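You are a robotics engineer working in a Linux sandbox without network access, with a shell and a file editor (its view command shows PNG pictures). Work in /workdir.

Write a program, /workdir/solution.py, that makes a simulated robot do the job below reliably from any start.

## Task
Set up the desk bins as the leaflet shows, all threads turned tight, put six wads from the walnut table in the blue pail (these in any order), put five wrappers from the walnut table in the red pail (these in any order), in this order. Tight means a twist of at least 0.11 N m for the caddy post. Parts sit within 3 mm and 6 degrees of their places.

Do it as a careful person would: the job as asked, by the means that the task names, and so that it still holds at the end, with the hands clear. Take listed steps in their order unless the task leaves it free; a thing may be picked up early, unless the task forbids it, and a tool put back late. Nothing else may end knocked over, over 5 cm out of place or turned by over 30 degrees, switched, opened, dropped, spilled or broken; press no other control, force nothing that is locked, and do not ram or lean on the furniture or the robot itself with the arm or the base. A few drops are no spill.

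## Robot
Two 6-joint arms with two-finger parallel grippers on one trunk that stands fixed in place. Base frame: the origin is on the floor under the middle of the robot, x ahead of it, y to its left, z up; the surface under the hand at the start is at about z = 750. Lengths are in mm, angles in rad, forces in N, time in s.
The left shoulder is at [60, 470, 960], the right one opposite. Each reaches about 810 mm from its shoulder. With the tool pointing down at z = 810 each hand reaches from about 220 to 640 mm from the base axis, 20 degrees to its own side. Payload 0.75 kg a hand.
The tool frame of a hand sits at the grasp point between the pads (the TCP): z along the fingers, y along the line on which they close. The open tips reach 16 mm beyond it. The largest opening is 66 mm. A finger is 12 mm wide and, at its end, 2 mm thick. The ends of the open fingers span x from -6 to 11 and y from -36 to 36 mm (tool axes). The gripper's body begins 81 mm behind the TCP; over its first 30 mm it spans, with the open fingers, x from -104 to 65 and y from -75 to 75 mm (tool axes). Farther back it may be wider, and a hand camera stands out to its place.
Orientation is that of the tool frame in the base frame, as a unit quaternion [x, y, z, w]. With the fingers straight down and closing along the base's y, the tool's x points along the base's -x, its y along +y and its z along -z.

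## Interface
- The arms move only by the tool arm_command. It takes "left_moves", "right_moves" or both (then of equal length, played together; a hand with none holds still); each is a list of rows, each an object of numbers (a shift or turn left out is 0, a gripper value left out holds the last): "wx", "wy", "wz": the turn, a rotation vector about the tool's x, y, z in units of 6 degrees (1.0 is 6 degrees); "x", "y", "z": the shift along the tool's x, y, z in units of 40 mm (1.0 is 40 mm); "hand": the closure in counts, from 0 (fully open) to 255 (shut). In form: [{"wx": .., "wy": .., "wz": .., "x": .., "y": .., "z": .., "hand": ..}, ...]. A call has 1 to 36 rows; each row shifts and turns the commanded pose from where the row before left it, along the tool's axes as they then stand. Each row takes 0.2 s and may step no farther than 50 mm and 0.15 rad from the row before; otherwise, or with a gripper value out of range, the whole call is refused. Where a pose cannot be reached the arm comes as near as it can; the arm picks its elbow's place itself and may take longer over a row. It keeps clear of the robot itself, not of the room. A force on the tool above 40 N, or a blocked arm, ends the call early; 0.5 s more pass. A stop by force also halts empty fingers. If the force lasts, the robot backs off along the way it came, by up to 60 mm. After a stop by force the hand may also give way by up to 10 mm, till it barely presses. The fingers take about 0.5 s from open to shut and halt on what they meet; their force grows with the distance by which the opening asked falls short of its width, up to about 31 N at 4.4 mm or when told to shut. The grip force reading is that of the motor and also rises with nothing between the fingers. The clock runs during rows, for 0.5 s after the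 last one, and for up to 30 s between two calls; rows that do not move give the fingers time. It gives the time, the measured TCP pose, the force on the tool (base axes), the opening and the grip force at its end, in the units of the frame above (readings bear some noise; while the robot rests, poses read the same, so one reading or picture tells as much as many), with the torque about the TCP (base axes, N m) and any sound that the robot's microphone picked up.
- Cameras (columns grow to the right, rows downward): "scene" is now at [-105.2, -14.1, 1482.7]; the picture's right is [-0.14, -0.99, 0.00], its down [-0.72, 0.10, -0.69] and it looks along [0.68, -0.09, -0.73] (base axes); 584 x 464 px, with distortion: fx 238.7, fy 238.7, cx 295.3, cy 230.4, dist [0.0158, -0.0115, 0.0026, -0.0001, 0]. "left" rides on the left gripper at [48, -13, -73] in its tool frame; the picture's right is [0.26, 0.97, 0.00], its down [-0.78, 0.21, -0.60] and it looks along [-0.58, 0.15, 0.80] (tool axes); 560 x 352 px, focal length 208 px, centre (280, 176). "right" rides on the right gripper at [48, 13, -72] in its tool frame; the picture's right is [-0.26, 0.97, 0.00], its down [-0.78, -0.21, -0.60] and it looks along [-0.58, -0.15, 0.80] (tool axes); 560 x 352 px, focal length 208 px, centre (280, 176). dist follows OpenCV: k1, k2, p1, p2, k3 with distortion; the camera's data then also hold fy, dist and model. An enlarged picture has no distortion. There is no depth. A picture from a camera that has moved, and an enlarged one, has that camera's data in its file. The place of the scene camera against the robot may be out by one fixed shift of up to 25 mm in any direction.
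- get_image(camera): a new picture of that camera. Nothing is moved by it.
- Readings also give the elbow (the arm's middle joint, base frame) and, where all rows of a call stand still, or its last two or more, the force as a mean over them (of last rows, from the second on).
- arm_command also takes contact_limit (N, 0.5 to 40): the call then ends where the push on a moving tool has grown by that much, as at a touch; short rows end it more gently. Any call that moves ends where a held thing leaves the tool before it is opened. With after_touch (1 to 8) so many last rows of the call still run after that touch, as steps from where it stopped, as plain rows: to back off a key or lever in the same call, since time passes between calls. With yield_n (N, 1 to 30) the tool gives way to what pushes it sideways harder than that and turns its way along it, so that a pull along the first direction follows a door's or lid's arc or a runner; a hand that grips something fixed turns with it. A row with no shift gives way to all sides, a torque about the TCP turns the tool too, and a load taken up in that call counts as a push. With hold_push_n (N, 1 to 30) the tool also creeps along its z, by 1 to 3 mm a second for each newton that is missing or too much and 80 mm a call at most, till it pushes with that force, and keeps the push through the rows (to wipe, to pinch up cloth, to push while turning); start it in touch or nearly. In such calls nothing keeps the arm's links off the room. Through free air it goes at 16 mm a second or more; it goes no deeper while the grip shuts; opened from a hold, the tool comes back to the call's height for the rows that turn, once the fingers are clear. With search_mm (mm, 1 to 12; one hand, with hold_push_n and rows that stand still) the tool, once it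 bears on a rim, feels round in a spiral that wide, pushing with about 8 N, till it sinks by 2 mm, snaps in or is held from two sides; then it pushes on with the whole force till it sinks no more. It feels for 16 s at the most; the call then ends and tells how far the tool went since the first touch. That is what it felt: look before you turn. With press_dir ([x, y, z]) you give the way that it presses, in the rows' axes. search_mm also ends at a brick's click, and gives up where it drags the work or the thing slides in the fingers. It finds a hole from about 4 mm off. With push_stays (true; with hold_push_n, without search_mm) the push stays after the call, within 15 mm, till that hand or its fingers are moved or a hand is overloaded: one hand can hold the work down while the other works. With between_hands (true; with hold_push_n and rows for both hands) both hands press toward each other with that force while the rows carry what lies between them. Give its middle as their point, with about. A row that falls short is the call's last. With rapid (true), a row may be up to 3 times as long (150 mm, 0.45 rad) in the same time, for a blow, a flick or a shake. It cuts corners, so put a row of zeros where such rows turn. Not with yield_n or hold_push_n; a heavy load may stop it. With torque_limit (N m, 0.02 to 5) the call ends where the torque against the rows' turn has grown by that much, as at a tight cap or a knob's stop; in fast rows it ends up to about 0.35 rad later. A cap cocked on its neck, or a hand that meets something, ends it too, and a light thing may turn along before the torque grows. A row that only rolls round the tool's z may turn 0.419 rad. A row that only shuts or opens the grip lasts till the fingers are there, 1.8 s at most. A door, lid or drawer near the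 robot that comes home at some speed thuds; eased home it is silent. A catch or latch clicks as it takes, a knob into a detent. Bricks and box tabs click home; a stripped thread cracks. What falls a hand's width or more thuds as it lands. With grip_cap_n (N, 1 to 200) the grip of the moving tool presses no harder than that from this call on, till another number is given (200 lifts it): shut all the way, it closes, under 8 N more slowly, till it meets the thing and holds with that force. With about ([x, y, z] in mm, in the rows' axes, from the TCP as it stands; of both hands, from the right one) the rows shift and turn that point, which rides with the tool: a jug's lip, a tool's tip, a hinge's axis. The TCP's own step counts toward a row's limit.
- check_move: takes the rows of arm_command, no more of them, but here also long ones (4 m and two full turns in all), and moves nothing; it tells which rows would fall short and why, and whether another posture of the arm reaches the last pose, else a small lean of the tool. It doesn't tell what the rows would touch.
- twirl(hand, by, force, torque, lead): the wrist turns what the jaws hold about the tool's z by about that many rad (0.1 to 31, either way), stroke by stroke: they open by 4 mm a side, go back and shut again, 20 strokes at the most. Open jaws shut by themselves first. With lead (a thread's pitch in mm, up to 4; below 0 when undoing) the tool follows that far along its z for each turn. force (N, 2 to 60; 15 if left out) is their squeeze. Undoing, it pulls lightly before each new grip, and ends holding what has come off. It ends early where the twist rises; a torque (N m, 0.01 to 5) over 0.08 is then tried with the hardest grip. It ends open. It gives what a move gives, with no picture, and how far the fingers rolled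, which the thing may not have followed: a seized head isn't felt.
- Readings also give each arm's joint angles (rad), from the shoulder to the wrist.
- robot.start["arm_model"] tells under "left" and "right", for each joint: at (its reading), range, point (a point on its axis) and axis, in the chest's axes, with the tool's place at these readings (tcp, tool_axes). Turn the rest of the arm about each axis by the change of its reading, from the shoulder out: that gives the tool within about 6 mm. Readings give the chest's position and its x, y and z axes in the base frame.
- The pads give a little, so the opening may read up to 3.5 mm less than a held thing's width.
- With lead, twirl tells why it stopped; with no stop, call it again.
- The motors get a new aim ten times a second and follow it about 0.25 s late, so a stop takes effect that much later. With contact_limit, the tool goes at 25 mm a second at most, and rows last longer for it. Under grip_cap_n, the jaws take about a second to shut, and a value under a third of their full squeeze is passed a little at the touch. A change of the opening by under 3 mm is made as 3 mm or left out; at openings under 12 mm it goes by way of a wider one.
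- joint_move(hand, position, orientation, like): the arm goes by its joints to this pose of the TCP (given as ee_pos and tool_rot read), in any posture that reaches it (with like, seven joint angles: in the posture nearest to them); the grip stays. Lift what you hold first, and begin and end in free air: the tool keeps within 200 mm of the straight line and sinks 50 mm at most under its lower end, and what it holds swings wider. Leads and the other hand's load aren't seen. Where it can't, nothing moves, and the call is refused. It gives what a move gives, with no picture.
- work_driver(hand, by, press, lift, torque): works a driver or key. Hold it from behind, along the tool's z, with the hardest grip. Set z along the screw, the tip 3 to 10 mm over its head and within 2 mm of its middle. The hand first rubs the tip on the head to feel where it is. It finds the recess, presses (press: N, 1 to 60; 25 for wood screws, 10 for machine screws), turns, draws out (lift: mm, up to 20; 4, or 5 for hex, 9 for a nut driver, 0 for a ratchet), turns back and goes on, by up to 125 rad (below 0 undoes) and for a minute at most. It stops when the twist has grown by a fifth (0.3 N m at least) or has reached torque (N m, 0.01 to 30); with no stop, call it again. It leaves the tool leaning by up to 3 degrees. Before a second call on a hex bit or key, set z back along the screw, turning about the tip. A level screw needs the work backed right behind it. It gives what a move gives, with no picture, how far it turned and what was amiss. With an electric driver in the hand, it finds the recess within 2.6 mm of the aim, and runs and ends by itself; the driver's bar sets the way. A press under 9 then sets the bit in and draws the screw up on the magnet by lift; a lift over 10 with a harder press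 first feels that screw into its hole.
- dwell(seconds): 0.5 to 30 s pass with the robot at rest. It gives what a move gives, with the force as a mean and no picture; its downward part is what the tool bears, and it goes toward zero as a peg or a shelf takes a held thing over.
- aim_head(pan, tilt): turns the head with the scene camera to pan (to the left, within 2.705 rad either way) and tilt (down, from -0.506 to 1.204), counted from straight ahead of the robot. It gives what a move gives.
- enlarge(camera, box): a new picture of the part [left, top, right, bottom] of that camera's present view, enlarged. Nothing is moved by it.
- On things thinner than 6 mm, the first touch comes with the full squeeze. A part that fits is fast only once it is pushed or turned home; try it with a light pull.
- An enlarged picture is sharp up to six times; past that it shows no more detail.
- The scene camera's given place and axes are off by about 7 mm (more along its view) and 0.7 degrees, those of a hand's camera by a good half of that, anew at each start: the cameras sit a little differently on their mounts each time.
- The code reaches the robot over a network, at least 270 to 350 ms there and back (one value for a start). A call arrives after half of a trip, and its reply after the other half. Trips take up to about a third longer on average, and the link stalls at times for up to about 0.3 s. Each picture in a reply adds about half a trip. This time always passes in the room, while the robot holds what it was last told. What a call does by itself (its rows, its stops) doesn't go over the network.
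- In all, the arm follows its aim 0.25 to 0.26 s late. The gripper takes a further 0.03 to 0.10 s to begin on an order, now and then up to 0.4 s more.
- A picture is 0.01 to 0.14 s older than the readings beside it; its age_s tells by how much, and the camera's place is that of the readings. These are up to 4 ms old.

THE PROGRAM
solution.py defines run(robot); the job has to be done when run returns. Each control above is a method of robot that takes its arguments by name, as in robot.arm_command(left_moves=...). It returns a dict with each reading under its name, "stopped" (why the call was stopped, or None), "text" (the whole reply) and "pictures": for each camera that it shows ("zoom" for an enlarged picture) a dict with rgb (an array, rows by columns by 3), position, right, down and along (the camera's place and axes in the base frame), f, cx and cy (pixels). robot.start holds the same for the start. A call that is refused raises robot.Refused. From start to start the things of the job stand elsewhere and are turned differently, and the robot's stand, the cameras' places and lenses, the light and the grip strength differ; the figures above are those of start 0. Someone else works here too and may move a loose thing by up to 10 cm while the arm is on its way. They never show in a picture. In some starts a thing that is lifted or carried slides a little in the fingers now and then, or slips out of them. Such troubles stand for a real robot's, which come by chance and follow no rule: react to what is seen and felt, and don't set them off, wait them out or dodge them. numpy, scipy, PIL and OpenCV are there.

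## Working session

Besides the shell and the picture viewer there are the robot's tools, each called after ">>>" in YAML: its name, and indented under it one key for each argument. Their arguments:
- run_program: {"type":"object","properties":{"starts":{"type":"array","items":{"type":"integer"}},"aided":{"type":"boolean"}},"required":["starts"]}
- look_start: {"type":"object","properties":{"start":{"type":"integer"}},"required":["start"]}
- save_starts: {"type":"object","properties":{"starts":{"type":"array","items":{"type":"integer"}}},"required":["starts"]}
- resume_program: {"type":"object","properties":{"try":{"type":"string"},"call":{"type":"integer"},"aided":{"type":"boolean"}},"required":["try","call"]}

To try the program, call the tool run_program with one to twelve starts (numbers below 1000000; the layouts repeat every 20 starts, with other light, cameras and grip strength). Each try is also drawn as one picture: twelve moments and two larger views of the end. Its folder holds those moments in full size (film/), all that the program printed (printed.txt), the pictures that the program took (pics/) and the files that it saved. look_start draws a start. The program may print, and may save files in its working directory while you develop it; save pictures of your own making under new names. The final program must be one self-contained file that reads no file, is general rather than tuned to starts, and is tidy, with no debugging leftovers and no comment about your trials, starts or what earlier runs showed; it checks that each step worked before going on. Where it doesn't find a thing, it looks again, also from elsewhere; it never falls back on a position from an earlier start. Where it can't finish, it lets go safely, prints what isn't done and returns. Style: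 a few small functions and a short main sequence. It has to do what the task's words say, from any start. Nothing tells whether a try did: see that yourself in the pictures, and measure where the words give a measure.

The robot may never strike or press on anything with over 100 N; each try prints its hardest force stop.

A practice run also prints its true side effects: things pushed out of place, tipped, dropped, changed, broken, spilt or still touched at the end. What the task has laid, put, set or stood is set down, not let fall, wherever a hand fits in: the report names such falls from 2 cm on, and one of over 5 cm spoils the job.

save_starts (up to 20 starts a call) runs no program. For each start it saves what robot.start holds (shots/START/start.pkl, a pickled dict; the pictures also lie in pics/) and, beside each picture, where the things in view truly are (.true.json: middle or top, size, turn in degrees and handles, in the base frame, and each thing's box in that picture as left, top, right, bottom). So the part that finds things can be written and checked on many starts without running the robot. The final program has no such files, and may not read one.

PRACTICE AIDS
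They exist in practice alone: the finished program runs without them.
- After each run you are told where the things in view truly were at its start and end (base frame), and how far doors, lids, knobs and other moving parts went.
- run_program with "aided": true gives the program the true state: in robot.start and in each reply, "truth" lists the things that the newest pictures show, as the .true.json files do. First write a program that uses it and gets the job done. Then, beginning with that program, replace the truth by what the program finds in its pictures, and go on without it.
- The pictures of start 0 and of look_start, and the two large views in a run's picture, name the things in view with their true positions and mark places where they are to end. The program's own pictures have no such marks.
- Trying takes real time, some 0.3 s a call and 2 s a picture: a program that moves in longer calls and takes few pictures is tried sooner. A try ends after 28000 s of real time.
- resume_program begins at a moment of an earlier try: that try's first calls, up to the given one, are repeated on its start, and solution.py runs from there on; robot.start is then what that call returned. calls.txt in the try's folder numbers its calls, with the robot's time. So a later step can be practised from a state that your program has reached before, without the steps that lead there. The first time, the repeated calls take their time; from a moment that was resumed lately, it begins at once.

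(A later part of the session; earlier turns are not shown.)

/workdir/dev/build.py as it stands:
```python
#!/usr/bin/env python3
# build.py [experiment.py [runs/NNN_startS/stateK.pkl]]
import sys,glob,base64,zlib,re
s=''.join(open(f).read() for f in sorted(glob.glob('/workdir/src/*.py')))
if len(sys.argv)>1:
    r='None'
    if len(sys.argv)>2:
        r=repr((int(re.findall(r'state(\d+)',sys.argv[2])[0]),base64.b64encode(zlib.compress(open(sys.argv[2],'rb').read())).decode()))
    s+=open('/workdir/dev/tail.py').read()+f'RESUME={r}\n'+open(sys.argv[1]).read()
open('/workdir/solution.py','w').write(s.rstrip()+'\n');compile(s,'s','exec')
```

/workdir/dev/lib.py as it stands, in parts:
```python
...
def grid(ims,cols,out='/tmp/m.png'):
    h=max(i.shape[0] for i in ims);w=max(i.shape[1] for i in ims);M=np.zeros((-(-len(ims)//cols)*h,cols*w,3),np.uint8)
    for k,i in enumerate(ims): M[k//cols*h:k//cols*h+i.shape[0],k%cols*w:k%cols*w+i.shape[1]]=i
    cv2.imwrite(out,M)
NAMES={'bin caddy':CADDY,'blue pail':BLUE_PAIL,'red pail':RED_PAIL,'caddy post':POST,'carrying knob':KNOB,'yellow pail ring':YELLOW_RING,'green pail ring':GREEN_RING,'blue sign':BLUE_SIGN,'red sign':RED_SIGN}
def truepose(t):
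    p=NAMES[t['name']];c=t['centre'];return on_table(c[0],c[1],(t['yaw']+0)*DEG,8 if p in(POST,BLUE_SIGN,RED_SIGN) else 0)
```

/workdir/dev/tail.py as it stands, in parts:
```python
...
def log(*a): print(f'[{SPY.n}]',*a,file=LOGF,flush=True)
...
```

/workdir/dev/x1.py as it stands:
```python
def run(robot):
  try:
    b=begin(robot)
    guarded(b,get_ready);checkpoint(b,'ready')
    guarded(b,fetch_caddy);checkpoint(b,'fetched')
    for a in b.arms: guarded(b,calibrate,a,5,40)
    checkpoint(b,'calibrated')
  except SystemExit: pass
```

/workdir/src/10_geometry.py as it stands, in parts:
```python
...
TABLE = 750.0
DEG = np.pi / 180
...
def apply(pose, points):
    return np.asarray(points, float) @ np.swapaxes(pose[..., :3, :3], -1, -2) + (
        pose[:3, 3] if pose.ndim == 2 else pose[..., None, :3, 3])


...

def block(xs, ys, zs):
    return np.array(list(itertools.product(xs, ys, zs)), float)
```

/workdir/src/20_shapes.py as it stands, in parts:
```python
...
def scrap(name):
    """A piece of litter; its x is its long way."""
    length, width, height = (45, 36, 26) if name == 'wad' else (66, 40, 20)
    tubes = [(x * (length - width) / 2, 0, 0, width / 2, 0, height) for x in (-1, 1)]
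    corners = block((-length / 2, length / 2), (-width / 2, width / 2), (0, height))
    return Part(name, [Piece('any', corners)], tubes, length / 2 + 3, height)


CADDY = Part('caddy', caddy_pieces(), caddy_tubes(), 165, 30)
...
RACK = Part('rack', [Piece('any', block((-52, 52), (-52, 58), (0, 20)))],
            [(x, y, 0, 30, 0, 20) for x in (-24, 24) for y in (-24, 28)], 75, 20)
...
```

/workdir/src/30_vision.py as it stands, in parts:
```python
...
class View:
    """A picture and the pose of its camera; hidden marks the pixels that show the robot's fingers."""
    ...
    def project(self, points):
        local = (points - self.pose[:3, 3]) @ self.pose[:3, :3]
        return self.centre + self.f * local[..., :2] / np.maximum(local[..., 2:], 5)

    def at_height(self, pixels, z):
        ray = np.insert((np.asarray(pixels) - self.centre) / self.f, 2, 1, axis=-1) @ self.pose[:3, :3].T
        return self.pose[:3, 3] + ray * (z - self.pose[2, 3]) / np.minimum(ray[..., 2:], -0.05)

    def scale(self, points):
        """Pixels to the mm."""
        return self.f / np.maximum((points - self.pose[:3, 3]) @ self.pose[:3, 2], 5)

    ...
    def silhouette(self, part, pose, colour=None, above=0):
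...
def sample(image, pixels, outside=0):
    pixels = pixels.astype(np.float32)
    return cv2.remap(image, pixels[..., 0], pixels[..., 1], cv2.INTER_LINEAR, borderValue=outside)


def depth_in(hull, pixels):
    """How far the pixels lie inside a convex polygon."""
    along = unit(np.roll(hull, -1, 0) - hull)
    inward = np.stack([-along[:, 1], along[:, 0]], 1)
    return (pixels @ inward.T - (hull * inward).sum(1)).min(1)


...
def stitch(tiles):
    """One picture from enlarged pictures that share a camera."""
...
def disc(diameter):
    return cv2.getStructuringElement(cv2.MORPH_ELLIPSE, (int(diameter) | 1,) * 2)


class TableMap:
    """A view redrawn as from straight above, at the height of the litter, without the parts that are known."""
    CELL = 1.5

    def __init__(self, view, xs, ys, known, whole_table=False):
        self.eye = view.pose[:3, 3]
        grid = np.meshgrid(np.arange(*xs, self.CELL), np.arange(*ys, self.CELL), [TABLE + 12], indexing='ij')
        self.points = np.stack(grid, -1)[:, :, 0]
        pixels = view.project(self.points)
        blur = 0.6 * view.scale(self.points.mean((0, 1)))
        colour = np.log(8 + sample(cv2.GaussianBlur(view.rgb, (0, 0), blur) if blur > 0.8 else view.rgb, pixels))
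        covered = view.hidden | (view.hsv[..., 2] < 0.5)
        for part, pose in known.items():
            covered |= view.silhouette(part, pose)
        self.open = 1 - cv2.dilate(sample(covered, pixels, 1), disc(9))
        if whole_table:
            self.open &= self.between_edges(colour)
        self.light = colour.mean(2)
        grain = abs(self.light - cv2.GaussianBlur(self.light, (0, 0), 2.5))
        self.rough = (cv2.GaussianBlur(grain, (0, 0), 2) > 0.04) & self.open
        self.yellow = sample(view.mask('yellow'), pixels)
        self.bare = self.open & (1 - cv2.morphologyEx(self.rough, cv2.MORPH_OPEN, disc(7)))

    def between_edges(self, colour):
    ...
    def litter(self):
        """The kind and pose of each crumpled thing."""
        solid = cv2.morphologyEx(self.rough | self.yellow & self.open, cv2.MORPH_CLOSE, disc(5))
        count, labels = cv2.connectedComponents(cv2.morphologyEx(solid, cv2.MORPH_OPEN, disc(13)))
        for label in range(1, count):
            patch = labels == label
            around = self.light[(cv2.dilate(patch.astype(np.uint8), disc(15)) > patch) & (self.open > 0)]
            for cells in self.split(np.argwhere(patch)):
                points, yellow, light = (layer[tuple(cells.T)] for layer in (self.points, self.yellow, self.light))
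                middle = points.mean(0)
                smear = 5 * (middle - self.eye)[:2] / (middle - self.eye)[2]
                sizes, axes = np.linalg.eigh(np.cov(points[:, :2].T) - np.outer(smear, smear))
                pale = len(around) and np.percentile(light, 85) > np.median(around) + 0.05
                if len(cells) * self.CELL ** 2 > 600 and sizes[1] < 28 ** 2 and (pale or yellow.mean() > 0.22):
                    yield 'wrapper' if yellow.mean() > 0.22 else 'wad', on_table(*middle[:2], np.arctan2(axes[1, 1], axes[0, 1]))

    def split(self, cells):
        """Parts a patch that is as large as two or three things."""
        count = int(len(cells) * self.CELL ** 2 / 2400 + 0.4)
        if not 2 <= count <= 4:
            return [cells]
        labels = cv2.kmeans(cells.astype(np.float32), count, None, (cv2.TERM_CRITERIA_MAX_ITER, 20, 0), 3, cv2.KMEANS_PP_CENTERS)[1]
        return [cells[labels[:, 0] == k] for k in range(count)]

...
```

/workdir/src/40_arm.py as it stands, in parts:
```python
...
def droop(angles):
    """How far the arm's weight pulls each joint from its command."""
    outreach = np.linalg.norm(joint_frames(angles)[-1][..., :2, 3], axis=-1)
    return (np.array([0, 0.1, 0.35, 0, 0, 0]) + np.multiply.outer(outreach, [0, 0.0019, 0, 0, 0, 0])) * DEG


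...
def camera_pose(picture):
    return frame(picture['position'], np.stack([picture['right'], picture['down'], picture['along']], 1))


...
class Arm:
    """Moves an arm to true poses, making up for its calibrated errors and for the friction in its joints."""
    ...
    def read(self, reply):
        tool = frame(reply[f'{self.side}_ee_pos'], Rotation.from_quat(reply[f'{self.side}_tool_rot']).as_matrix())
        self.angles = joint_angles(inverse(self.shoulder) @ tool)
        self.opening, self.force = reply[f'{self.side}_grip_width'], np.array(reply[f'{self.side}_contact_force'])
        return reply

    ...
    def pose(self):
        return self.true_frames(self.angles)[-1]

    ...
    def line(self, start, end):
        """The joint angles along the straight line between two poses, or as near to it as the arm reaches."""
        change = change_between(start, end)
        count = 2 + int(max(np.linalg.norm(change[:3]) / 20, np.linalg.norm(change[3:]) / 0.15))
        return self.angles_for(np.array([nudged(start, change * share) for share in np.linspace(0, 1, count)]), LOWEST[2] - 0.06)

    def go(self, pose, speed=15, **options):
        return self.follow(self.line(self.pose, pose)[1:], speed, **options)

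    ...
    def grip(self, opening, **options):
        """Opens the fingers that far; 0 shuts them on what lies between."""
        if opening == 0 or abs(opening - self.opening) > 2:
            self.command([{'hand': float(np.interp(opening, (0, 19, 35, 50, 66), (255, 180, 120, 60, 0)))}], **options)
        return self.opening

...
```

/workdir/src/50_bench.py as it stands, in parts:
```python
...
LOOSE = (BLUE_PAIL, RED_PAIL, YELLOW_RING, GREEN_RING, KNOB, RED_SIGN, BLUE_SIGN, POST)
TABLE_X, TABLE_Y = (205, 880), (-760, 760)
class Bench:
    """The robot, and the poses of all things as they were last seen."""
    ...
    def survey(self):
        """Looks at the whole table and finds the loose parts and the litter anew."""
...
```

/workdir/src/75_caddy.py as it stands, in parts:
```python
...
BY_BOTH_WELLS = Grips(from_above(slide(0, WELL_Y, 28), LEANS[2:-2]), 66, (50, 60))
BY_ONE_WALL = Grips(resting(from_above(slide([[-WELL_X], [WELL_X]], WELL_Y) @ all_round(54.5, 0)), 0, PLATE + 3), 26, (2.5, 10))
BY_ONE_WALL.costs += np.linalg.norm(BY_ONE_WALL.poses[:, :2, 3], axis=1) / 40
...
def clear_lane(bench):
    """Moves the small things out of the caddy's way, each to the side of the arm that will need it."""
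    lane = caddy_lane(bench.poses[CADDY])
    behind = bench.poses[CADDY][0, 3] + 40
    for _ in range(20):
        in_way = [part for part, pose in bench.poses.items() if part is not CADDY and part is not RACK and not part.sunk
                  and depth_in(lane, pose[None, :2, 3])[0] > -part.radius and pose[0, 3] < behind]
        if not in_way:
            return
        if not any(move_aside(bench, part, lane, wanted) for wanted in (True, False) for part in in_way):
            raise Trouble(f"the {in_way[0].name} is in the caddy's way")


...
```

>>> run_program:
  starts: [0,4]

```text
start 0: the program crashed; ended at 0 s after 0 calls; force stops 0; side effects: none; picture: runs/013_start0/film.png
truly, at the start (base frame, mm): bin caddy middle [580.0, -99.0, 765.0], turned -88.0 degrees; blue pail middle [664.0, 139.0, 810.0], turned 90.0 degrees; blue sign middle [516.0, -536.0, 779.0], turned -112.0 degrees; red pail middle [629.0, -343.0, 810.0], turned 171.0 degrees; red sign middle [484.0, -523.0, 779.0], turned -112.0 degrees; caddy post middle [549.0, -549.0, 834.0], turned 68.0 degrees; carrying knob middle [599.0, 267.0, 767.0], turned -85.0 degrees; yellow pail ring middle [749.0, 300.0, 758.0], turned -24.0 degrees; green pail ring middle [684.0, -509.0, 758.0], turned 98.0 degrees; wad middle [388.0, -365.0, 763.0], turned -69.0 degrees; wad middle [368.0, 16.0, 763.0], turned -30.0 degrees; wad middle [478.0, -347.0, 763.0], turned -31.0 degrees; wad middle [297.0, -339.0, 762.0], turned -31.0 degrees; wad middle [430.0, 150.0, 761.0], turned -76.0 degrees; wad middle [348.0, 145.0, 762.0], turned 12.0 degrees; wrapper middle [702.0, -218.0, 760.0], turned 90.0 degrees
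truly, at the end (base frame, mm): bin caddy middle [580.0, -99.0, 765.0], turned -88.0 degrees; blue pail middle [664.0, 139.0, 810.0], turned 90.0 degrees; blue sign middle [516.0, -536.0, 779.0], turned -112.0 degrees; red pail middle [629.0, -343.0, 810.0], turned 171.0 degrees; red sign middle [484.0, -523.0, 779.0], turned -112.0 degrees; caddy post middle [549.0, -549.0, 834.0], turned 68.0 degrees; carrying knob middle [599.0, 267.0, 767.0], turned -85.0 degrees; yellow pail ring middle [749.0, 300.0, 758.0], turned -24.0 degrees; green pail ring middle [684.0, -509.0, 758.0], turned 98.0 degrees; wad middle [388.0, -365.0, 763.0], turned -69.0 degrees; wad middle [368.0, 16.0, 763.0], turned -30.0 degrees; wad middle [478.0, -347.0, 763.0], turned -31.0 degrees; wad middle [297.0, -339.0, 762.0], turned -31.0 degrees; wad middle [430.0, 150.0, 761.0], turned -76.0 degrees; wad middle [348.0, 145.0, 762.0], turned 12.0 degrees; wrapper middle [702.0, -218.0, 760.0], turned 90.0 degrees
Traceback (most recent call last):
  File "solution.py", line 998, in <module>
    'wad': litter_grips(np.arange(-75, 76, 15) * DEG),
           ~~~~~~~~~~~~^^^^^^^^^^^^^^^^^^^^^^^^^^^^^^
  File "solution.py", line 982, in litter_grips
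    turn, roll = block(turns, np.array([-14, 0, 14]) * DEG).T
                 ~~~~~^^^^^^^^^^^^^^^^^^^^^^^^^^^^^^^^^^^^^
TypeError: block() missing 1 required positional argument: 'zs'

start 4: the program crashed; ended at 0 s after 0 calls; force stops 0; side effects: none; picture: runs/013_start4/film.png
truly, at the start (base frame, mm): bin caddy middle [576.0, -62.0, 765.0], turned 78.0 degrees; blue pail middle [616.0, 179.0, 810.0], turned -95.0 degrees; blue sign middle [469.0, -429.0, 779.0], turned -90.0 degrees; red pail middle [603.0, -310.0, 810.0], turned -94.0 degrees; red sign middle [434.0, -429.0, 779.0], turned -90.0 degrees; caddy post middle [504.0, -429.0, 834.0], turned 90.0 degrees; carrying knob middle [520.0, 459.0, 767.0], turned 32.0 degrees; yellow pail ring middle [763.0, 373.0, 758.0], turned -18.0 degrees; green pail ring middle [718.0, -512.0, 758.0], turned 29.0 degrees; wad middle [495.0, 191.0, 762.0], turned -63.0 degrees; wad middle [411.0, -18.0, 761.0], turned 5.0 degrees; wad middle [346.0, -344.0, 762.0], turned -51.0 degrees; wad middle [265.0, -23.0, 763.0], turned -37.0 degrees; wad middle [388.0, 165.0, 763.0], turned -158.0 degrees; wad middle [466.0, -323.0, 763.0], turned 141.0 degrees; wrapper middle [393.0, -113.0, 760.0], turned 159.0 degrees
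truly, at the end (base frame, mm): bin caddy middle [576.0, -62.0, 765.0], turned 78.0 degrees; blue pail middle [616.0, 179.0, 810.0], turned -95.0 degrees; blue sign middle [469.0, -429.0, 779.0], turned -90.0 degrees; red pail middle [603.0, -310.0, 810.0], turned -94.0 degrees; red sign middle [434.0, -429.0, 779.0], turned -90.0 degrees; caddy post middle [504.0, -429.0, 834.0], turned 90.0 degrees; carrying knob middle [520.0, 459.0, 767.0], turned 32.0 degrees; yellow pail ring middle [763.0, 373.0, 758.0], turned -18.0 degrees; green pail ring middle [718.0, -512.0, 758.0], turned 29.0 degrees; wad middle [495.0, 191.0, 762.0], turned -63.0 degrees; wad middle [411.0, -18.0, 761.0], turned 5.0 degrees; wad middle [346.0, -344.0, 762.0], turned -51.0 degrees; wad middle [265.0, -23.0, 763.0], turned -37.0 degrees; wad middle [388.0, 165.0, 763.0], turned -158.0 degrees; wad middle [466.0, -323.0, 763.0], turned 141.0 degrees; wrapper middle [393.0, -113.0, 760.0], turned 159.0 degrees
Traceback (most recent call last):
  File "solution.py", line 998, in <module>
    'wad': litter_grips(np.arange(-75, 76, 15) * DEG),
           ~~~~~~~~~~~~^^^^^^^^^^^^^^^^^^^^^^^^^^^^^^
  File "solution.py", line 982, in litter_grips
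    turn, roll = block(turns, np.array([-14, 0, 14]) * DEG).T
                 ~~~~~^^^^^^^^^^^^^^^^^^^^^^^^^^^^^^^^^^^^^
TypeError: block() missing 1 required positional argument: 'zs'
```

```bash
cd /workdir; python3 - <<'E'
p='src/10_geometry.py';s=open(p).read()
s=s.replace('''def block(xs, ys, zs):
    return np.array(list(itertools.product(xs, ys, zs)), float)''','''def block(*axes):
    """All points that take one value from each axis."""
    return np.array(list(itertools.product(*axes)), float)''')
open(p,'w').write(s)
E
cat > dev/mklay.py <<'E'
exec(open('/workdir/dev/lib.py').read())
cams=pickle.load(open('dev/cams009.pkl','rb'));out={}
for s in range(20,32):
    D=pickle.load(open(f'runs/009_start{s}/log.pkl','rb'));L=D['log']
    T={NAMES[t['name']]:truepose(t) for t in (L[0]['truth']+D['start']['truth'])[::-1] if t['name'] in NAMES and 'centre' in t}
    b=Bench(type('R',(),dict(start=D['start'])));v=View(stitch([e['pic'] for e in L if e['tag']=='tile']),cams[s]);b.overview=lambda:v;b.poses[CADDY]=T[CADDY]
    b.survey();ys=b.map.points[0,:,1][b.map.open.any(0)]
    out[s%20]=dict(poses=[(p.name,q) for p,q in b.poses.items()],leaflet=b.leaflet,cam=cams[s],ys=(ys.min(),ys.max()))
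pickle.dump(out,open('dev/layouts.pkl','wb'))
E
python3 dev/mklay.py
cat > dev/mock.py <<'E'
exec(open('/workdir/dev/lib.py').read())
import traceback
LAY=pickle.load(open('/workdir/dev/layouts.pkl','rb'));START=pickle.load(open('/workdir/shots/0/start.pkl','rb'))
BY={p.name:p for p in (*LOOSE,CADDY,RACK)};EV=[]
def _send(s,aims,**k):
    s.aim=aims[-1];s.angles=s.aim+droop(s.aim)-s.trim;s.calls+=1
def _follow(s,path,speed=0,**k):
    path=np.reshape(path,(-1,6));assert abs(np.diff(np.vstack([s.angles,path]),axis=0)).max()<1.2 or len(path)<3,'jump';s.angles=path[-1];s.calls+=1
def _grip(s,o,**k):
    s.opening=o if o or not s.load else s.want;return s.opening
Arm.calls=0;Arm.send=_send;Arm.follow=_follow;Arm.grip=_grip;Arm.settle=lambda s,p,*a,**k:s.go(p);Arm.rest_at=lambda s,a:None;Arm.relax=lambda s:None
examine=lambda b,a,p:True
locate_load=lambda b,a:None
_ci=close_in
def close_in(b,arm,part,grips,grip):
    arm.want=np.mean(grips.widths);EV.append(f"{arm.side[0]}:{part.name.split()[-1][:4]}{np.arccos(-grip[2,2])/DEG:.0f}");return _ci(b,arm,part,grips,grip)
class Map:
    def __init__(s,b):
        v=View(dict(rgb=np.zeros((800,1400,3),np.uint8),f=700,cx=700,cy=400),b.cam);s.CELL=1.5
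        s.points=np.stack(np.meshgrid(np.arange(*TABLE_X,1.5),np.arange(*TABLE_Y,1.5),[TABLE+12],indexing='ij'),-1)[:,:,0]
        for p,q in b.poses.items(): v.hidden|=v.silhouette(p,q)
        P=s.points;s.bare=(1-cv2.dilate(sample(v.hidden,v.project(P),1),disc(9)))&(P[...,1]>b.ys[0])&(P[...,1]<b.ys[1])&(depth_in(b.leaflet,P.reshape(-1,3)[:,:2]).reshape(P.shape[:2])<0)
    bare_spots=TableMap.bare_spots
def _survey(s): s.map=Map(s)
Bench.survey=_survey;Bench.find_caddy=lambda s,**k:None
def mock(k):
    L=LAY[k];b=Bench(type('R',(),dict(start=START)));b.cam,b.ys,b.leaflet=L['cam'],L['ys'],L['leaflet']
    b.poses={BY.get(n) or scrap(n):q for n,q in L['poses']}
    for a in b.arms: a.angles=a.home
    b.survey();return b
def trial(k,*steps):
    b=mock(k);EV.clear();t=time.time();r='ok'
    try:
        for f in steps: f(b)
    except Trouble as e: r='TROUBLE '+str(e)
    except Exception: r=traceback.format_exc()[-700:]
    print(k,r,f'{time.time()-t:.0f}s',*EV,flush=True);return b
E
cat > dev/m1.py <<'E'
exec(open('/workdir/dev/mock.py').read())
for k in LAY: trial(k,fetch_caddy)
E
python3 dev/m1.py
```

```text
0 TROUBLE there is no way to draw the caddy nearer 3s l:wad0 l:wad10 l:wad0 r:wrap0 l:wrap0
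1 TROUBLE there is no way to draw the caddy nearer 9s l:pail20 r:wrap20 l:wad10 r:wrap30 r:wrap0 l:wad30 l:wrap0 r:wad0
2 ok 2s r:wrap10 r:wrap0 r:wrap10 l:wad10 l:wrap0 r:cadd10
3 TROUBLE there is no way to draw the caddy nearer 5s r:wrap0 l:wad10 r:wrap30 r:wrap30 r:wrap10 r:wad20
4 ok 3s l:wad0 r:wrap0 r:wrap20 r:wrap0 l:wad0 l:wad20 l:wad10 r:cadd30 l:cadd0 l:cadd0 l:cadd0
5 ok 3s l:wad0 l:wad20 r:wrap10 l:wad10 l:wad30 l:cadd10
6 ok 2s l:wad0 l:wad40 r:wrap24 r:wrap0 r:cadd30
7 TROUBLE there is no way to draw the caddy nearer 3s l:pail20 l:knob10 r:wrap10 l:wad10 l:wad0 r:wrap10 l:wad20
8 ok 13s l:wad40 l:wad10 l:wad10 r:wrap50 l:wrap10 r:wad0 l:cadd30
9 TROUBLE there is no way to draw the caddy nearer 3s l:wad0 l:wad10 r:wrap0 l:wad10 l:wad30
10 TROUBLE there is no way to draw the caddy nearer 7s l:wad0 l:wad30 r:wrap10 l:wad10 l:wad40 l:wad0 l:wrap10
11 ok 8s l:wad0 r:wrap0 r:wrap10 l:wad0 r:wad0 r:cadd40
```

```bash
cd /workdir; sed -i 's/, 0, PLATE + 3), 26/, 0, PLATE + 5), 26/; s/> -part.radius and pose\[0, 3\] < behind/> -min(part.radius, 30) and pose[0, 3] < behind/' src/75_caddy.py; python3 dev/m1.py
```

```text
0 ok 4s l:wad0 l:wad10 l:wad0 r:wrap0 l:wrap0 r:cadd20 r:wrap10 r:cadd0
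1 ok 16s r:wrap20 l:wad10 r:wrap30 r:wrap0 l:wad30 l:wrap0 r:wad0 r:cadd20 r:wad0 r:cadd20
2 ok 2s r:wrap10 r:wrap0 r:wrap10 l:wad10 l:wrap0 r:cadd10
3 ok 5s r:wrap0 l:wad10 r:wrap30 r:wrap30 r:wrap10 r:wad20 l:cadd20 l:cadd10
4 ok 3s l:wad0 r:wrap0 r:wrap20 r:wrap0 l:wad0 l:wad20 l:wad10 r:cadd30 l:cadd0 l:cadd0 l:cadd0
5 ok 2s l:wad0 l:wad20 r:wrap10 l:wad10 l:wad30 l:cadd10
6 ok 2s l:wad0 l:wad40 r:wrap24 r:wrap0 r:cadd30
7 ok 6s l:knob0 r:wrap10 l:wad0 l:wad0 r:wrap10 l:wad20 r:cadd20 r:wad10 r:cadd10
8 ok 14s l:wad40 l:wad10 l:wad10 r:wrap50 l:wrap10 r:wad0 l:cadd30
9 ok 3s l:wad0 l:wad10 r:wrap0 l:wad10 l:wad30 r:cadd20 r:cadd0
10 ok 7s l:wad0 l:wad30 r:wrap10 l:wad10 l:wad40 l:wad0 l:wrap10 r:cadd20 r:cadd20
11 ok 8s l:wad0 r:wrap0 r:wrap10 l:wad0 r:wad0 r:cadd40
```

```bash
cd /workdir; dev/build.py dev/x1.py
```

```text
(no output)
```

>>> run_program:
  starts: [0,4]

```text
start 0: the program ran to its end; ended at 184 s after 98 calls; force stops 0; side effects: none; picture: runs/014_start0/film.png
truly, at the start (base frame, mm): bin caddy middle [580.0, -99.0, 765.0], turned -88.0 degrees; blue pail middle [664.0, 139.0, 810.0], turned 90.0 degrees; blue sign middle [516.0, -536.0, 779.0], turned -112.0 degrees; red pail middle [629.0, -343.0, 810.0], turned 171.0 degrees; red sign middle [484.0, -523.0, 779.0], turned -112.0 degrees; caddy post middle [549.0, -549.0, 834.0], turned 68.0 degrees; carrying knob middle [599.0, 267.0, 767.0], turned -85.0 degrees; yellow pail ring middle [749.0, 300.0, 758.0], turned -24.0 degrees; green pail ring middle [684.0, -509.0, 758.0], turned 98.0 degrees; wad middle [388.0, -365.0, 763.0], turned -69.0 degrees; wad middle [368.0, 16.0, 763.0], turned -30.0 degrees; wad middle [478.0, -347.0, 763.0],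 turned -31.0 degrees; wad middle [297.0, -339.0, 762.0], turned -31.0 degrees; wad middle [430.0, 150.0, 761.0], turned -76.0 degrees; wad middle [348.0, 145.0, 762.0], turned 12.0 degrees; wrapper middle [702.0, -218.0, 760.0], turned 90.0 degrees
truly, at the end (base frame, mm): bin caddy middle [580.0, -99.0, 765.0], turned -88.0 degrees; blue pail middle [664.0, 139.0, 810.0], turned 90.0 degrees; blue sign middle [516.0, -536.0, 779.0], turned -112.0 degrees; red pail middle [629.0, -343.0, 810.0], turned 171.0 degrees; red sign middle [484.0, -523.0, 779.0], turned -112.0 degrees; caddy post middle [549.0, -549.0, 834.0], turned 68.0 degrees; carrying knob middle [599.0, 267.0, 767.0], turned -85.0 degrees; yellow pail ring middle [749.0, 300.0, 758.0], turned -24.0 degrees; green pail ring middle [684.0, -509.0, 758.0], turned 98.0 degrees; wad middle [331.0, 339.0, 762.0], turned 13.0 degrees; wad middle [354.0, 265.0, 763.0], turned 78.0 degrees; wad middle [478.0, -347.0, 763.0], turned -31.0 degrees; wad middle [297.0, -339.0, 762.0], turned -31.0 degrees; wad middle [411.0, 101.0, 764.0], turned 106.0 degrees; wrapper middle [332.0, -265.0, 759.0], turned -65.0 degrees; wrapper middle [515.0, 379.0, 760.0], turned 160.0 degrees
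[98] FAILED fetch_caddy Trouble('the fingers missed the wad')

start 4: the program ran to its end; ended at 217 s after 90 calls; force stops 0; side effects: none; picture: runs/014_start4/film.png
truly, at the start (base frame, mm): bin caddy middle [576.0, -62.0, 765.0], turned 78.0 degrees; blue pail middle [616.0, 179.0, 810.0], turned -95.0 degrees; blue sign middle [469.0, -429.0, 779.0], turned -90.0 degrees; red pail middle [603.0, -310.0, 810.0], turned -94.0 degrees; red sign middle [434.0, -429.0, 779.0], turned -90.0 degrees; caddy post middle [504.0, -429.0, 834.0], turned 90.0 degrees; carrying knob middle [520.0, 459.0, 767.0], turned 32.0 degrees; yellow pail ring middle [763.0, 373.0, 758.0], turned -18.0 degrees; green pail ring middle [718.0, -512.0, 758.0], turned 29.0 degrees; wad middle [495.0, 191.0, 762.0], turned -63.0 degrees; wad middle [411.0, -18.0, 761.0], turned 5.0 degrees; wad middle [346.0, -344.0, 762.0], turned -51.0 degrees; wad middle [265.0, -23.0, 763.0], turned -37.0 degrees; wad middle [388.0, 165.0, 763.0], turned -158.0 degrees; wad middle [466.0, -323.0, 763.0], turned 141.0 degrees; wrapper middle [393.0, -113.0, 760.0], turned 159.0 degrees
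truly, at the end (base frame, mm): bin caddy middle [576.0, -62.0, 765.0], turned 78.0 degrees; blue pail middle [616.0, 179.0, 810.0], turned -95.0 degrees; blue sign middle [469.0, -429.0, 779.0], turned -90.0 degrees; red pail middle [603.0, -310.0, 810.0], turned -94.0 degrees; red sign middle [434.0, -429.0, 779.0], turned -90.0 degrees; caddy post middle [504.0, -429.0, 834.0], turned 90.0 degrees; carrying knob middle [520.0, 459.0, 767.0], turned 32.0 degrees; yellow pail ring middle [763.0, 373.0, 758.0], turned -18.0 degrees; green pail ring middle [718.0, -512.0, 758.0], turned 29.0 degrees; wad middle [495.0, 191.0, 762.0], turned -63.0 degrees; wad middle [411.0, -18.0, 761.0], turned 5.0 degrees; wad middle [346.0, -344.0, 762.0], turned -51.0 degrees; wad middle [265.0, -23.0, 763.0], turned -37.0 degrees; wad middle [388.0, 165.0, 763.0], turned -158.0 degrees; wad middle [466.0, -323.0, 763.0], turned 141.0 degrees; wrapper middle [393.0, -113.0, 760.0], turned 159.0 degrees
[90] FAILED fetch_caddy Trouble('there is no way to draw the caddy nearer')
```

```bash
cd /workdir; sed -n '/checkpoint ready/,$p' runs/014_start0/trace.txt | cut -c1-200 | grep -v "^.\{0,8\}> examine" | head -90; echo; sed -n '/checkpoint ready/,$p' runs/014_start4/trace.txt | cut -c1-200 | grep -v "arm_c\|settle\|joint"| tail -32
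```

```text
[49] checkpoint ready 49
[49] > fetch_caddy
[49] > clear_lane
[49] > shift_to wad a(131, 2) .
[49] > close_in left wad . <[ 0.   0.  18.5] y180.0 t0.0>
[50]    arm_c l n=21  p=[348.7 149.4 837.6] F=[-2.4  3.8  0.8] w=66.0 t=92.8
[51] = examine left wad -> True 0.0s
[52]    arm_c l n=4  p=[351.7 146.8 797. ] F=[-3.7  3.5  1.2] w=66.0 t=94.9
[53]    arm_c l n=11  p=[352.5 146.3 797.1] F=[ 0.8 -1.2  0.3] w=66.0 t=98.0
[53]   settle [-1.6  0.2 -0.7  0.2  0.3  0.2] -> [-0.7 -0.3 -0.6 -0.   0.   0. ] 1
[54]    arm_c l n=5 {'contact_limit': 10} p=[352.9 147.8 769.8] F=[0.7 0.2 1.9] w=66.0 t=100.2
[55]    arm_c l n=1  p=[352.6 148.3 768.7] F=[0.1 0.5 3.9] w=28.2 t=102.0
[55] = close_in left wad . <[ 0.   0.  18.5] y180.0 t0.0> -> True 0.0s
[56]    arm_c l n=5  p=[351.7 149.9 797.4] F=[ 0.2  0.6 -3.6] w=28.2 t=103.9
[56] > set_down left <[331. 332. 750.] y-160.6 t0.0>
[57]    arm_c l n=8  p=[334.9 339.  789.9] F=[ 3.1 -1.7 -2.8] w=28.2 t=106.4
[58]    arm_c l n=4 {'contact_limit': 8} p=[333.6 340.9 768.2] F=[ 1.2 -0.6  3.5] w=28.2 t=108.4
[58] > release left 66
[59]    arm_c l n=1  p=[333.3 340.8 768.3] F=[-1.  -0.2  0. ] w=28.2 t=109.4
[60]    arm_c l n=1  p=[333.6 340.7 768.4] F=[-1.3  1.2  0. ] w=66.0 t=110.7
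[61]    arm_c l n=4  p=[335.6 341.6 813.9] F=[-0.7  0.7 -2.3] w=66.0 t=112.3
[61] = shift_to wad a(131, 2) . -> True 0.4s
[61] > shift_to wad a(103, 2) .
[61] > close_in left wad . <[ 0.   0.  18.9] y180.0 t10.0>
[62]    arm_c l n=9  p=[357.8  21.8 838.3] F=[-2.6  5.2 -0.6] w=66.0 t=115.3
[63] = examine left wad -> True 0.0s
[64]    arm_c l n=3  p=[369.3  20.8 797.6] F=[-3.1  5.4  1.2] w=66.0 t=117.5
[64]   settle [ 0.2  0.4 -0.1  0.1  0.1  0.2] -> [ 0.2  0.4 -0.1  0.1  0.1  0.2] 0
[65]    arm_c l n=4 {'contact_limit': 10} p=[374.7  19.2 771.1] F=[-2.7  4.1  1.9] w=66.0 t=119.4
[66]    arm_c l n=1  p=[376.1  19.3 770.4] F=[-2.8  5.8  1.2] w=23.1 t=120.7
[66] = close_in left wad . <[ 0.   0.  18.9] y180.0 t10.0> -> True 0.0s
[67]    arm_c l n=5  p=[375.2  20.6 797.2] F=[-0.1  0.7 -3.5] w=23.1 t=122.5
[67] > set_down left <[352. 269. 750.] y-99.3 t0.0>
[68]    arm_c l n=16  p=[355.5 277.  794.2] F=[ 1.3 -0.9  2.7] w=23.1 t=126.8
[69]    arm_c l n=4 {'contact_limit': 8} p=[356.7 278.4 769.9] F=[ 0.6 -1.1  1.8] w=23.1 t=128.5
[69] > release left 66
[70]    arm_c l n=1  p=[355.5 279.2 769.8] F=[-1.   1.3  0.1] w=23.1 t=129.6
[71]    arm_c l n=1  p=[356.5 278.8 769.8] F=[-0.5  1.8 -0.5] w=66.0 t=131.4
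[72]    arm_c l n=4  p=[356.  270.8 815.3] F=[-0.7  0.6 -3.1] w=66.0 t=133.0
[72] = shift_to wad a(103, 2) . -> True 0.4s
[72] > shift_to wrapper a(48, 2) .
[72] > close_in right wrapper . <[ 0.   0.  18.5] y180.0 t0.0>
[73]    arm_c l n=14  p=[ 280.4  519.9 1079.3] F=[ 0.4  0.9 -1.9] w=66.0 t=136.9
[74]    joint l n=0  p=[ 280.4  520.1 1078.3] F=[2.3 0.  2. ] w=66.0 t=138.0
[75]    arm_c r n=15  p=[ 432.1 -181.3  837.2] F=[-3.3 -3.   0.3] w=66.0 t=141.8
[76] = examine right wrapper -> False 0.0s
[76] = close_in right wrapper . <[ 0.   0.  18.5] y180.0 t0.0> -> False 0.0s
[76] = shift_to wrapper a(48, 2) . -> True 0.3s
[76] > shift_to wrapper a(48, 2) .
[76] > close_in right wrapper . <[ 0.   0.  18.5] y0.0 t0.0>
[77]    arm_c r n=14  p=[ 433.1 -174.8  836.6] F=[-2.8 -2.4 -0.2] w=66.0 t=146.2
[78] = examine right wrapper -> False 0.0s
[78] = close_in right wrapper . <[ 0.   0.  18.5] y0.0 t0.0> -> False 0.0s
[78] = shift_to wrapper a(48, 2) . -> True 0.2s
[78] > shift_to wrapper a(48, 2) .
[78] > close_in right wrapper . <[ 0.   0.  18.5] y0.0 t0.0>
[79]    arm_c r n=2  p=[ 417.9 -167.1  829. ] F=[ 3.6  1.3 -1.5] w=66.0 t=148.1
[80] = examine right wrapper -> False 0.0s
[80] = close_in right wrapper . <[ 0.   0.  18.5] y0.0 t0.0> -> False 0.0s
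[80] = shift_to wrapper a(48, 2) . -> True 0.2s
[80] > shift_to wrapper a(48, 2) .
[80] > close_in right wrapper . <[ 0.   0.  18.5] y180.0 t0.0>
[81]    arm_c r n=13  p=[ 436.4 -185.1  832.6] F=[-2.6 -1.8  0. ] w=66.0 t=152.4
[82] = examine right wrapper -> True 0.0s
[83]    arm_c r n=4  p=[ 442.3 -193.1  796.6] F=[1.5 1.1 0.8] w=66.0 t=154.6
[83]   settle [-0.4 -1.3  0.3 -0.1  0.  -0. ] -> [-0.4 -1.3  0.3 -0.1  0.  -0. ] 0
[84]    arm_c r n=5 {'contact_limit': 10} p=[ 442.7 -192.2  768.5] F=[-0.7 -2.   1.6] w=66.0 t=156.8
[85]    arm_c r n=1  p=[ 443.9 -191.7  768. ] F=[2.8 0.7 4.9] w=37.0 t=158.6
[85] = close_in right wrapper . <[ 0.   0.  18.5] y180.0 t0.0> -> True 0.0s
[86]    arm_c r n=5  p=[ 443.  -192.5  796.7] F=[ 0.7 -0.8 -3. ] w=37.0 t=160.4
[86] > set_down right <[ 331. -277.  750.] y116.3 t0.0>
[87]    arm_c r n=6  p=[ 335.  -270.7  787.9] F=[ 3.5  1.7 -2.5] w=37.0 t=162.4
[88]    arm_c r n=4 {'contact_limit': 8} p=[ 334.8 -270.2  768.3] F=[-1.9 -0.2  7.4] w=37.0 t=164.5
[88] > release right 66
[89]    arm_c r n=1  p=[ 334.8 -270.4  768.5] F=[-0.6 -1.6  0.2] w=37.0 t=165.5
[90]    arm_c r n=1  p=[ 335.1 -270.6  768.6] F=[-0.9 -1.8 -0.1] w=66.0 t=166.8
[91]    arm_c r n=4  p=[ 336.1 -271.1  813.6] F=[-0.3  0.8 -2.9] w=66.0 t=168.4
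[91] = shift_to wrapper a(48, 2) . -> True 0.3s
[91] > shift_to wad a(86, 2) .
[91] > close_in left wad . <[ 0.   0.  18.9] y-15.0 t10.0>
[92]    arm_c r n=16  p=[ 279.5 -519.5 1077.3] F=[ 0.3 -0.2 -2.7] w=66.0 t=172.8
[93]    joint r n=0  p=[ 279.  -519.4 1077.6] F=[-1.1  0.1  0. ] w=66.0 t=173.8
[94]    arm_c l n=16  p=[422.2 145.  837.2] F=[-4.   3.7  0.1] w=66.0 t=177.9
[95] = examine left wad -> True 0.0s
[96]    arm_c l n=4  p=[430.  145.9 797.1] F=[-3.6  3.3  1.2] w=66.0 t=180.0
[96]   settle [-1.   0.2 -1.2 -0.2  0.1 -0.1] -> [-1.   0.2 -1.2 -0.2  0.1 -0.1] 0
[97]    arm_c l n=5 {'contact_limit': 10} p=[433.4 148.8 770.3] F=[ 0.1 -2.   1.6] w=66.0 t=182.2
[98]    arm_c l n=1  p=[432.9 150.6 769. ] F=[-2.2  2.7  1.1] w=0.0 t=183.7
[98] ! close_in the fingers missed the wad
[98] ! shift_to the fingers missed the wad

[81] > examine left wad
[82] = examine left wad -> False 0.0s
[82] = close_in left wad . <[ 0.   0.  18.5] y0.0 t0.0> -> False 0.0s
[82] = shift_to wad a(146, 2) . -> True 0.4s
[82] > shift_to wad a(146, 2) .
[82] > close_in left wad . <[ 0.   0.  18.5] y180.0 t0.0>
[83] > examine left wad
[84] = examine left wad -> False 0.0s
[84] = close_in left wad . <[ 0.   0.  18.5] y180.0 t0.0> -> False 0.0s
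[84] = shift_to wad a(146, 2) . -> True 0.4s
[84] > shift_to wad a(146, 2) .
[84] > close_in left wad . <[ 0.   0.  18.5] y0.0 t0.0>
[85] > examine left wad
[86] = examine left wad -> False 0.0s
[86] = close_in left wad . <[ 0.   0.  18.5] y0.0 t0.0> -> False 0.0s
[86] = shift_to wad a(146, 2) . -> True 0.4s
[86] > shift_to wad a(146, 2) .
[86] > close_in left wad . <[ 0.   0.  18.5] y180.0 t0.0>
[87] > examine left wad
[88] = examine left wad -> False 0.0s
[88] = close_in left wad . <[ 0.   0.  18.5] y180.0 t0.0> -> False 0.0s
[88] = shift_to wad a(146, 2) . -> True 0.4s
[88] > shift_to wad a(146, 2) .
[88] > close_in left wad . <[ 0.   0.  18.5] y0.0 t0.0>
[89] > examine left wad
[90] = examine left wad -> False 0.0s
[90] = close_in left wad . <[ 0.   0.  18.5] y0.0 t0.0> -> False 0.0s
[90] = shift_to wad a(146, 2) . -> True 0.4s
[90] > drag_once
[90] ! drag_once there is no way to draw the caddy nearer
[90] ! fetch_caddy there is no way to draw the caddy nearer
[90] ## FAILED fetch_caddy Trouble('there is no way to draw the caddy nearer')
```

```bash
cd /workdir; ls runs/014_start0/pics | tail -12 | tr '\n' ' '; cat runs/014_start0/pics/095*.json; python3 - <<'E'
exec(open('/workdir/dev/lib.py').read())
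F=[glob.glob(f'runs/014_start0/pics/{n:03d}_*.png')[0] for n in(51,63,76,78,95)]+[glob.glob(f'runs/014_start4/pics/{n:03d}_*.png')[0] for n in(82,84,86,88)]
grid([(255*(cv2.imread(f)/255.)**.7).astype(np.uint8) for f in F],3)
E
```

```text
079_zoom.json 079_zoom.png 095_zoom.json 095_zoom.png 098_zoom.json 098_zoom.png 100_zoom.json 100_zoom.png 102_zoom.json 102_zoom.png 118_zoom.json 118_zoom.png {"position": [443.0, -227.4, 911.7], "right": [-0.9757, -0.219, -0.0016], "down": [-0.1802, 0.7986, 0.5743], "along": [-0.1244, 0.5608, -0.8186], "f": 367.8, "cx": 288.6, "cy": 310.5, "age_s": 0.024}Traceback (most recent call last):
  File "<stdin>", line 2, in <module>
IndexError: list index out of range
```

View /tmp/m.png

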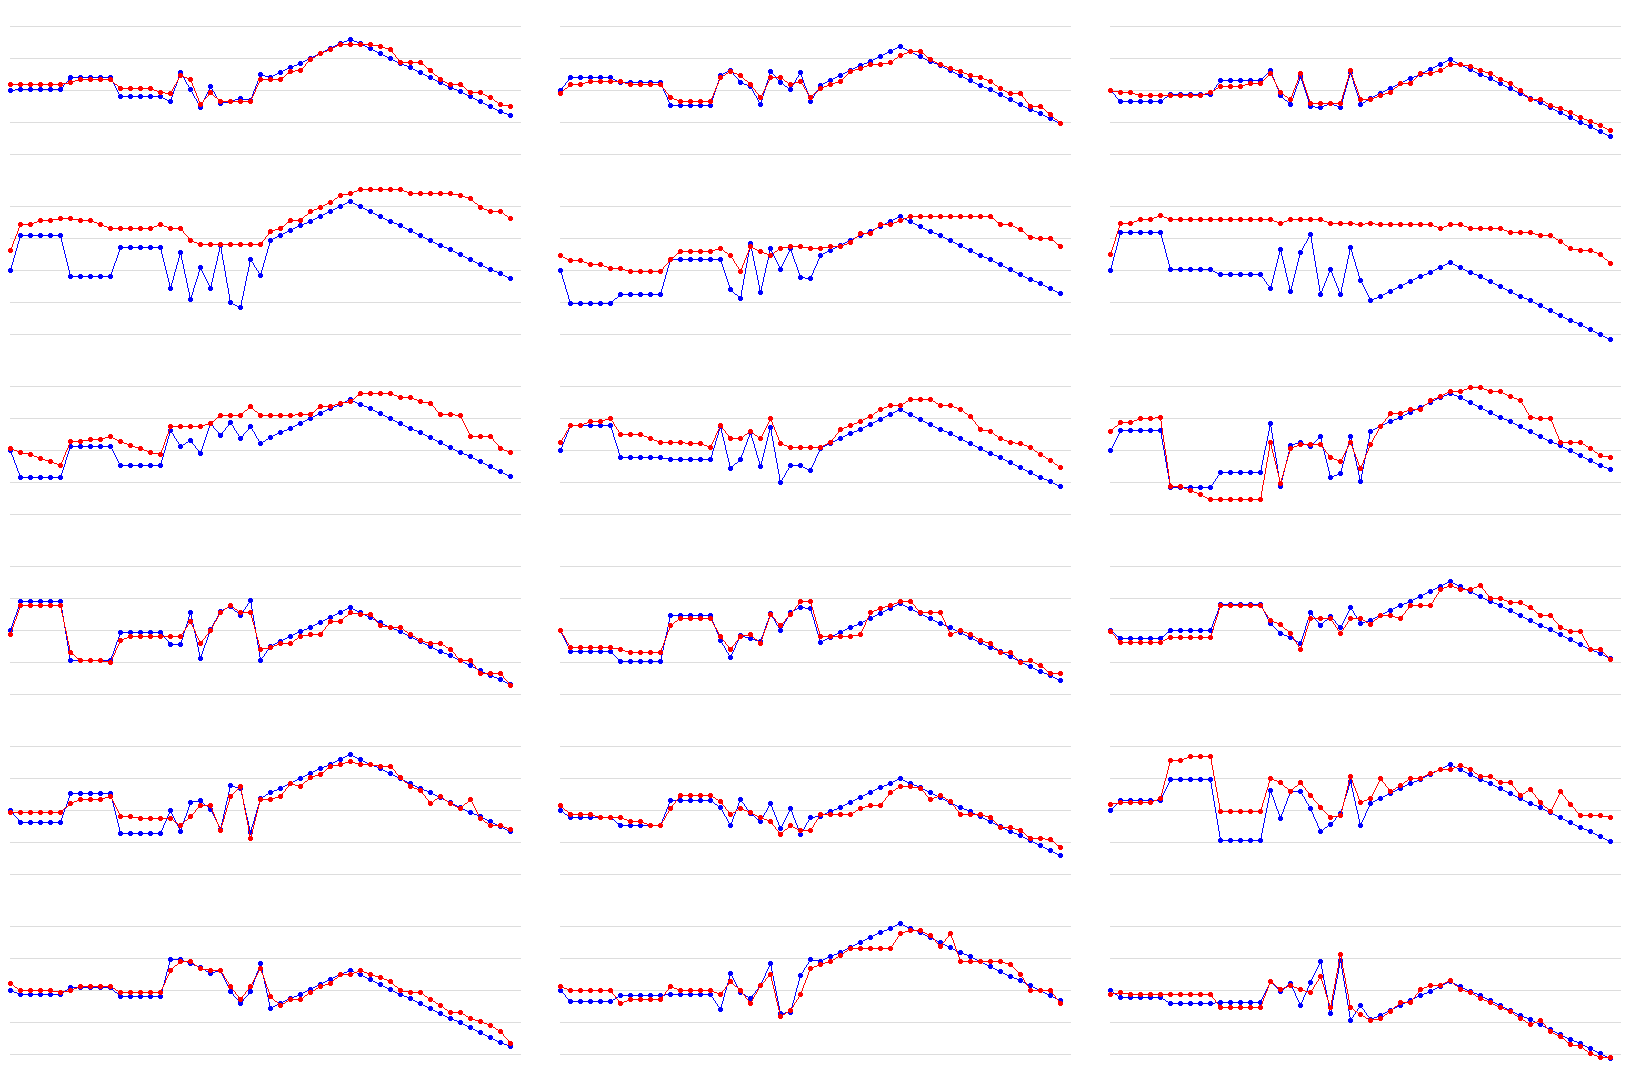

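```bash
cd /workdir; rm /tmp/m.png; python3 - <<'E'
exec(open('/workdir/dev/lib.py').read())
F=sorted(glob.glob('runs/014_start0/pics/*.png'))[-7:]+sorted(glob.glob('runs/014_start4/pics/*.png'))[-5:]
print([f[-12:-9] for f in F])
grid([cv2.resize((255*(cv2.imread(f)/255.)**.7).astype(np.uint8),None,fx=.7,fy=.7) for f in F],4)
E
```

```text
['063', '079', '095', '098', '100', '102', '118', '104', '106', '109', '111', '114']
```

View /tmp/m.png

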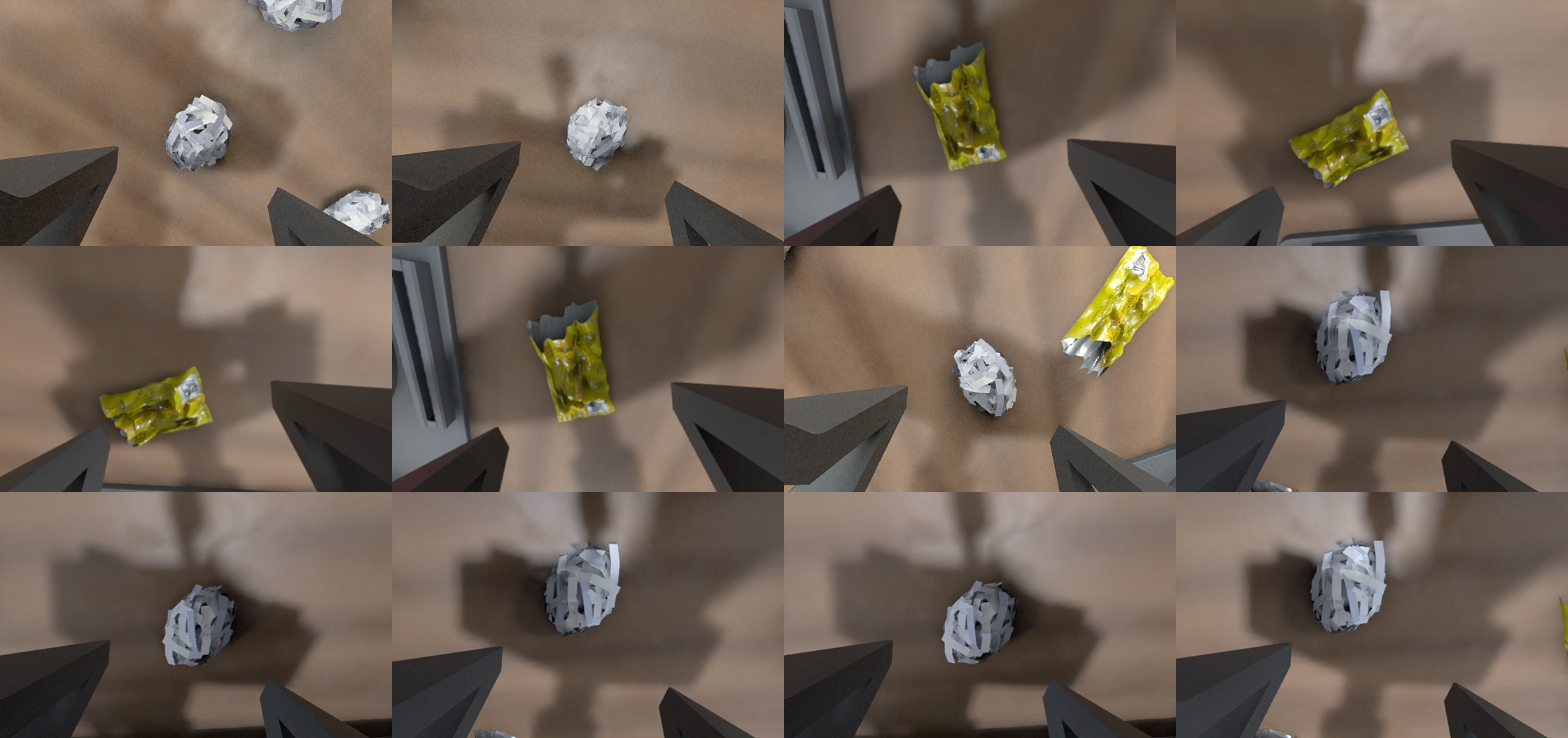

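```bash
cd /workdir; python3 - <<'E'
p='src/30_vision.py';s=open(p).read()
s=s.replace('''    CELL = 1.5

    def __init__(self, view, xs, ys, known, whole_table=False):
        self.eye = view.pose[:3, 3]
''','''
    def __init__(self, view, xs, ys, known, whole_table=False):
        self.eye, self.cell = view.pose[:3, 3], 1.5 if whole_table else 0.5
''').replace("self.CELL","self.cell")
s=s.replace("blur = 0.6 * view.scale(","blur = 0.4 * self.cell * view.scale(")
s=s.replace("sample(covered, pixels, 1), disc(9))","sample(covered, pixels, 1), self.disc(13 if whole_table else 7))")
s=s.replace("self.rough = (cv2.GaussianBlur(grain, (0, 0), 2) > 0.04) & self.open","self.rough = (cv2.GaussianBlur(grain, (0, 0), 2) > (0.04 if whole_table else 0.025)) & self.open")
s=s.replace("cv2.MORPH_OPEN, disc(7)))\n","cv2.MORPH_OPEN, self.disc(10)))\n\n    def disc(self, diameter):\n        return disc(diameter / self.cell)\n")
s=s.replace("cv2.MORPH_CLOSE, disc(5))","cv2.MORPH_CLOSE, self.disc(8))").replace("cv2.MORPH_OPEN, disc(13))","cv2.MORPH_OPEN, self.disc(19))").replace("np.uint8), disc(15))","np.uint8), self.disc(22))")
open(p,'w').write(s)
E
sed -i 's/s.CELL=1.5/s.cell=1.5/' dev/mock.py
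cat > dev/t7.py <<'E'
exec(open('/workdir/dev/lib.py').read())
import json
F=sorted(glob.glob('runs/014_start0/pics/*.png'))[-7:]+sorted(glob.glob('runs/014_start4/pics/*.png'))[-5:];ims=[]
for f in F:
    P=json.load(open(f[:-3]+'json'));P['rgb']=cv2.imread(f)[:,:,::-1];v=View(P,camera_pose(P));c=v.at_height([280,176],762)
    m=TableMap(v,c[0]+np.array([-75,75]),c[1]+np.array([-75,75]),{})
    im=(255*(sample(v.rgb,v.project(m.points))[:,:,::-1].clip(0,255)/255)**.7).astype(np.uint8).copy()
    cv2.drawContours(im,cv2.findContours(m.rough.astype(np.uint8),cv2.RETR_LIST,1)[0],-1,(0,255,0),1)
    px=lambda p:(int((p[1]-c[1]+75)*2),int((p[0]-c[0]+75)*2))
    for n,Q in m.litter():
        for d in([22,0,0],[0,8,0]): cv2.line(im,px(apply(Q,d)),px(apply(Q,np.negative(d))),(255,0,0) if n=='wad' else (0,0,255),2)
    ims.append(im)
grid(ims,6)
E
python3 dev/t7.py
```

```text
(no output)
```

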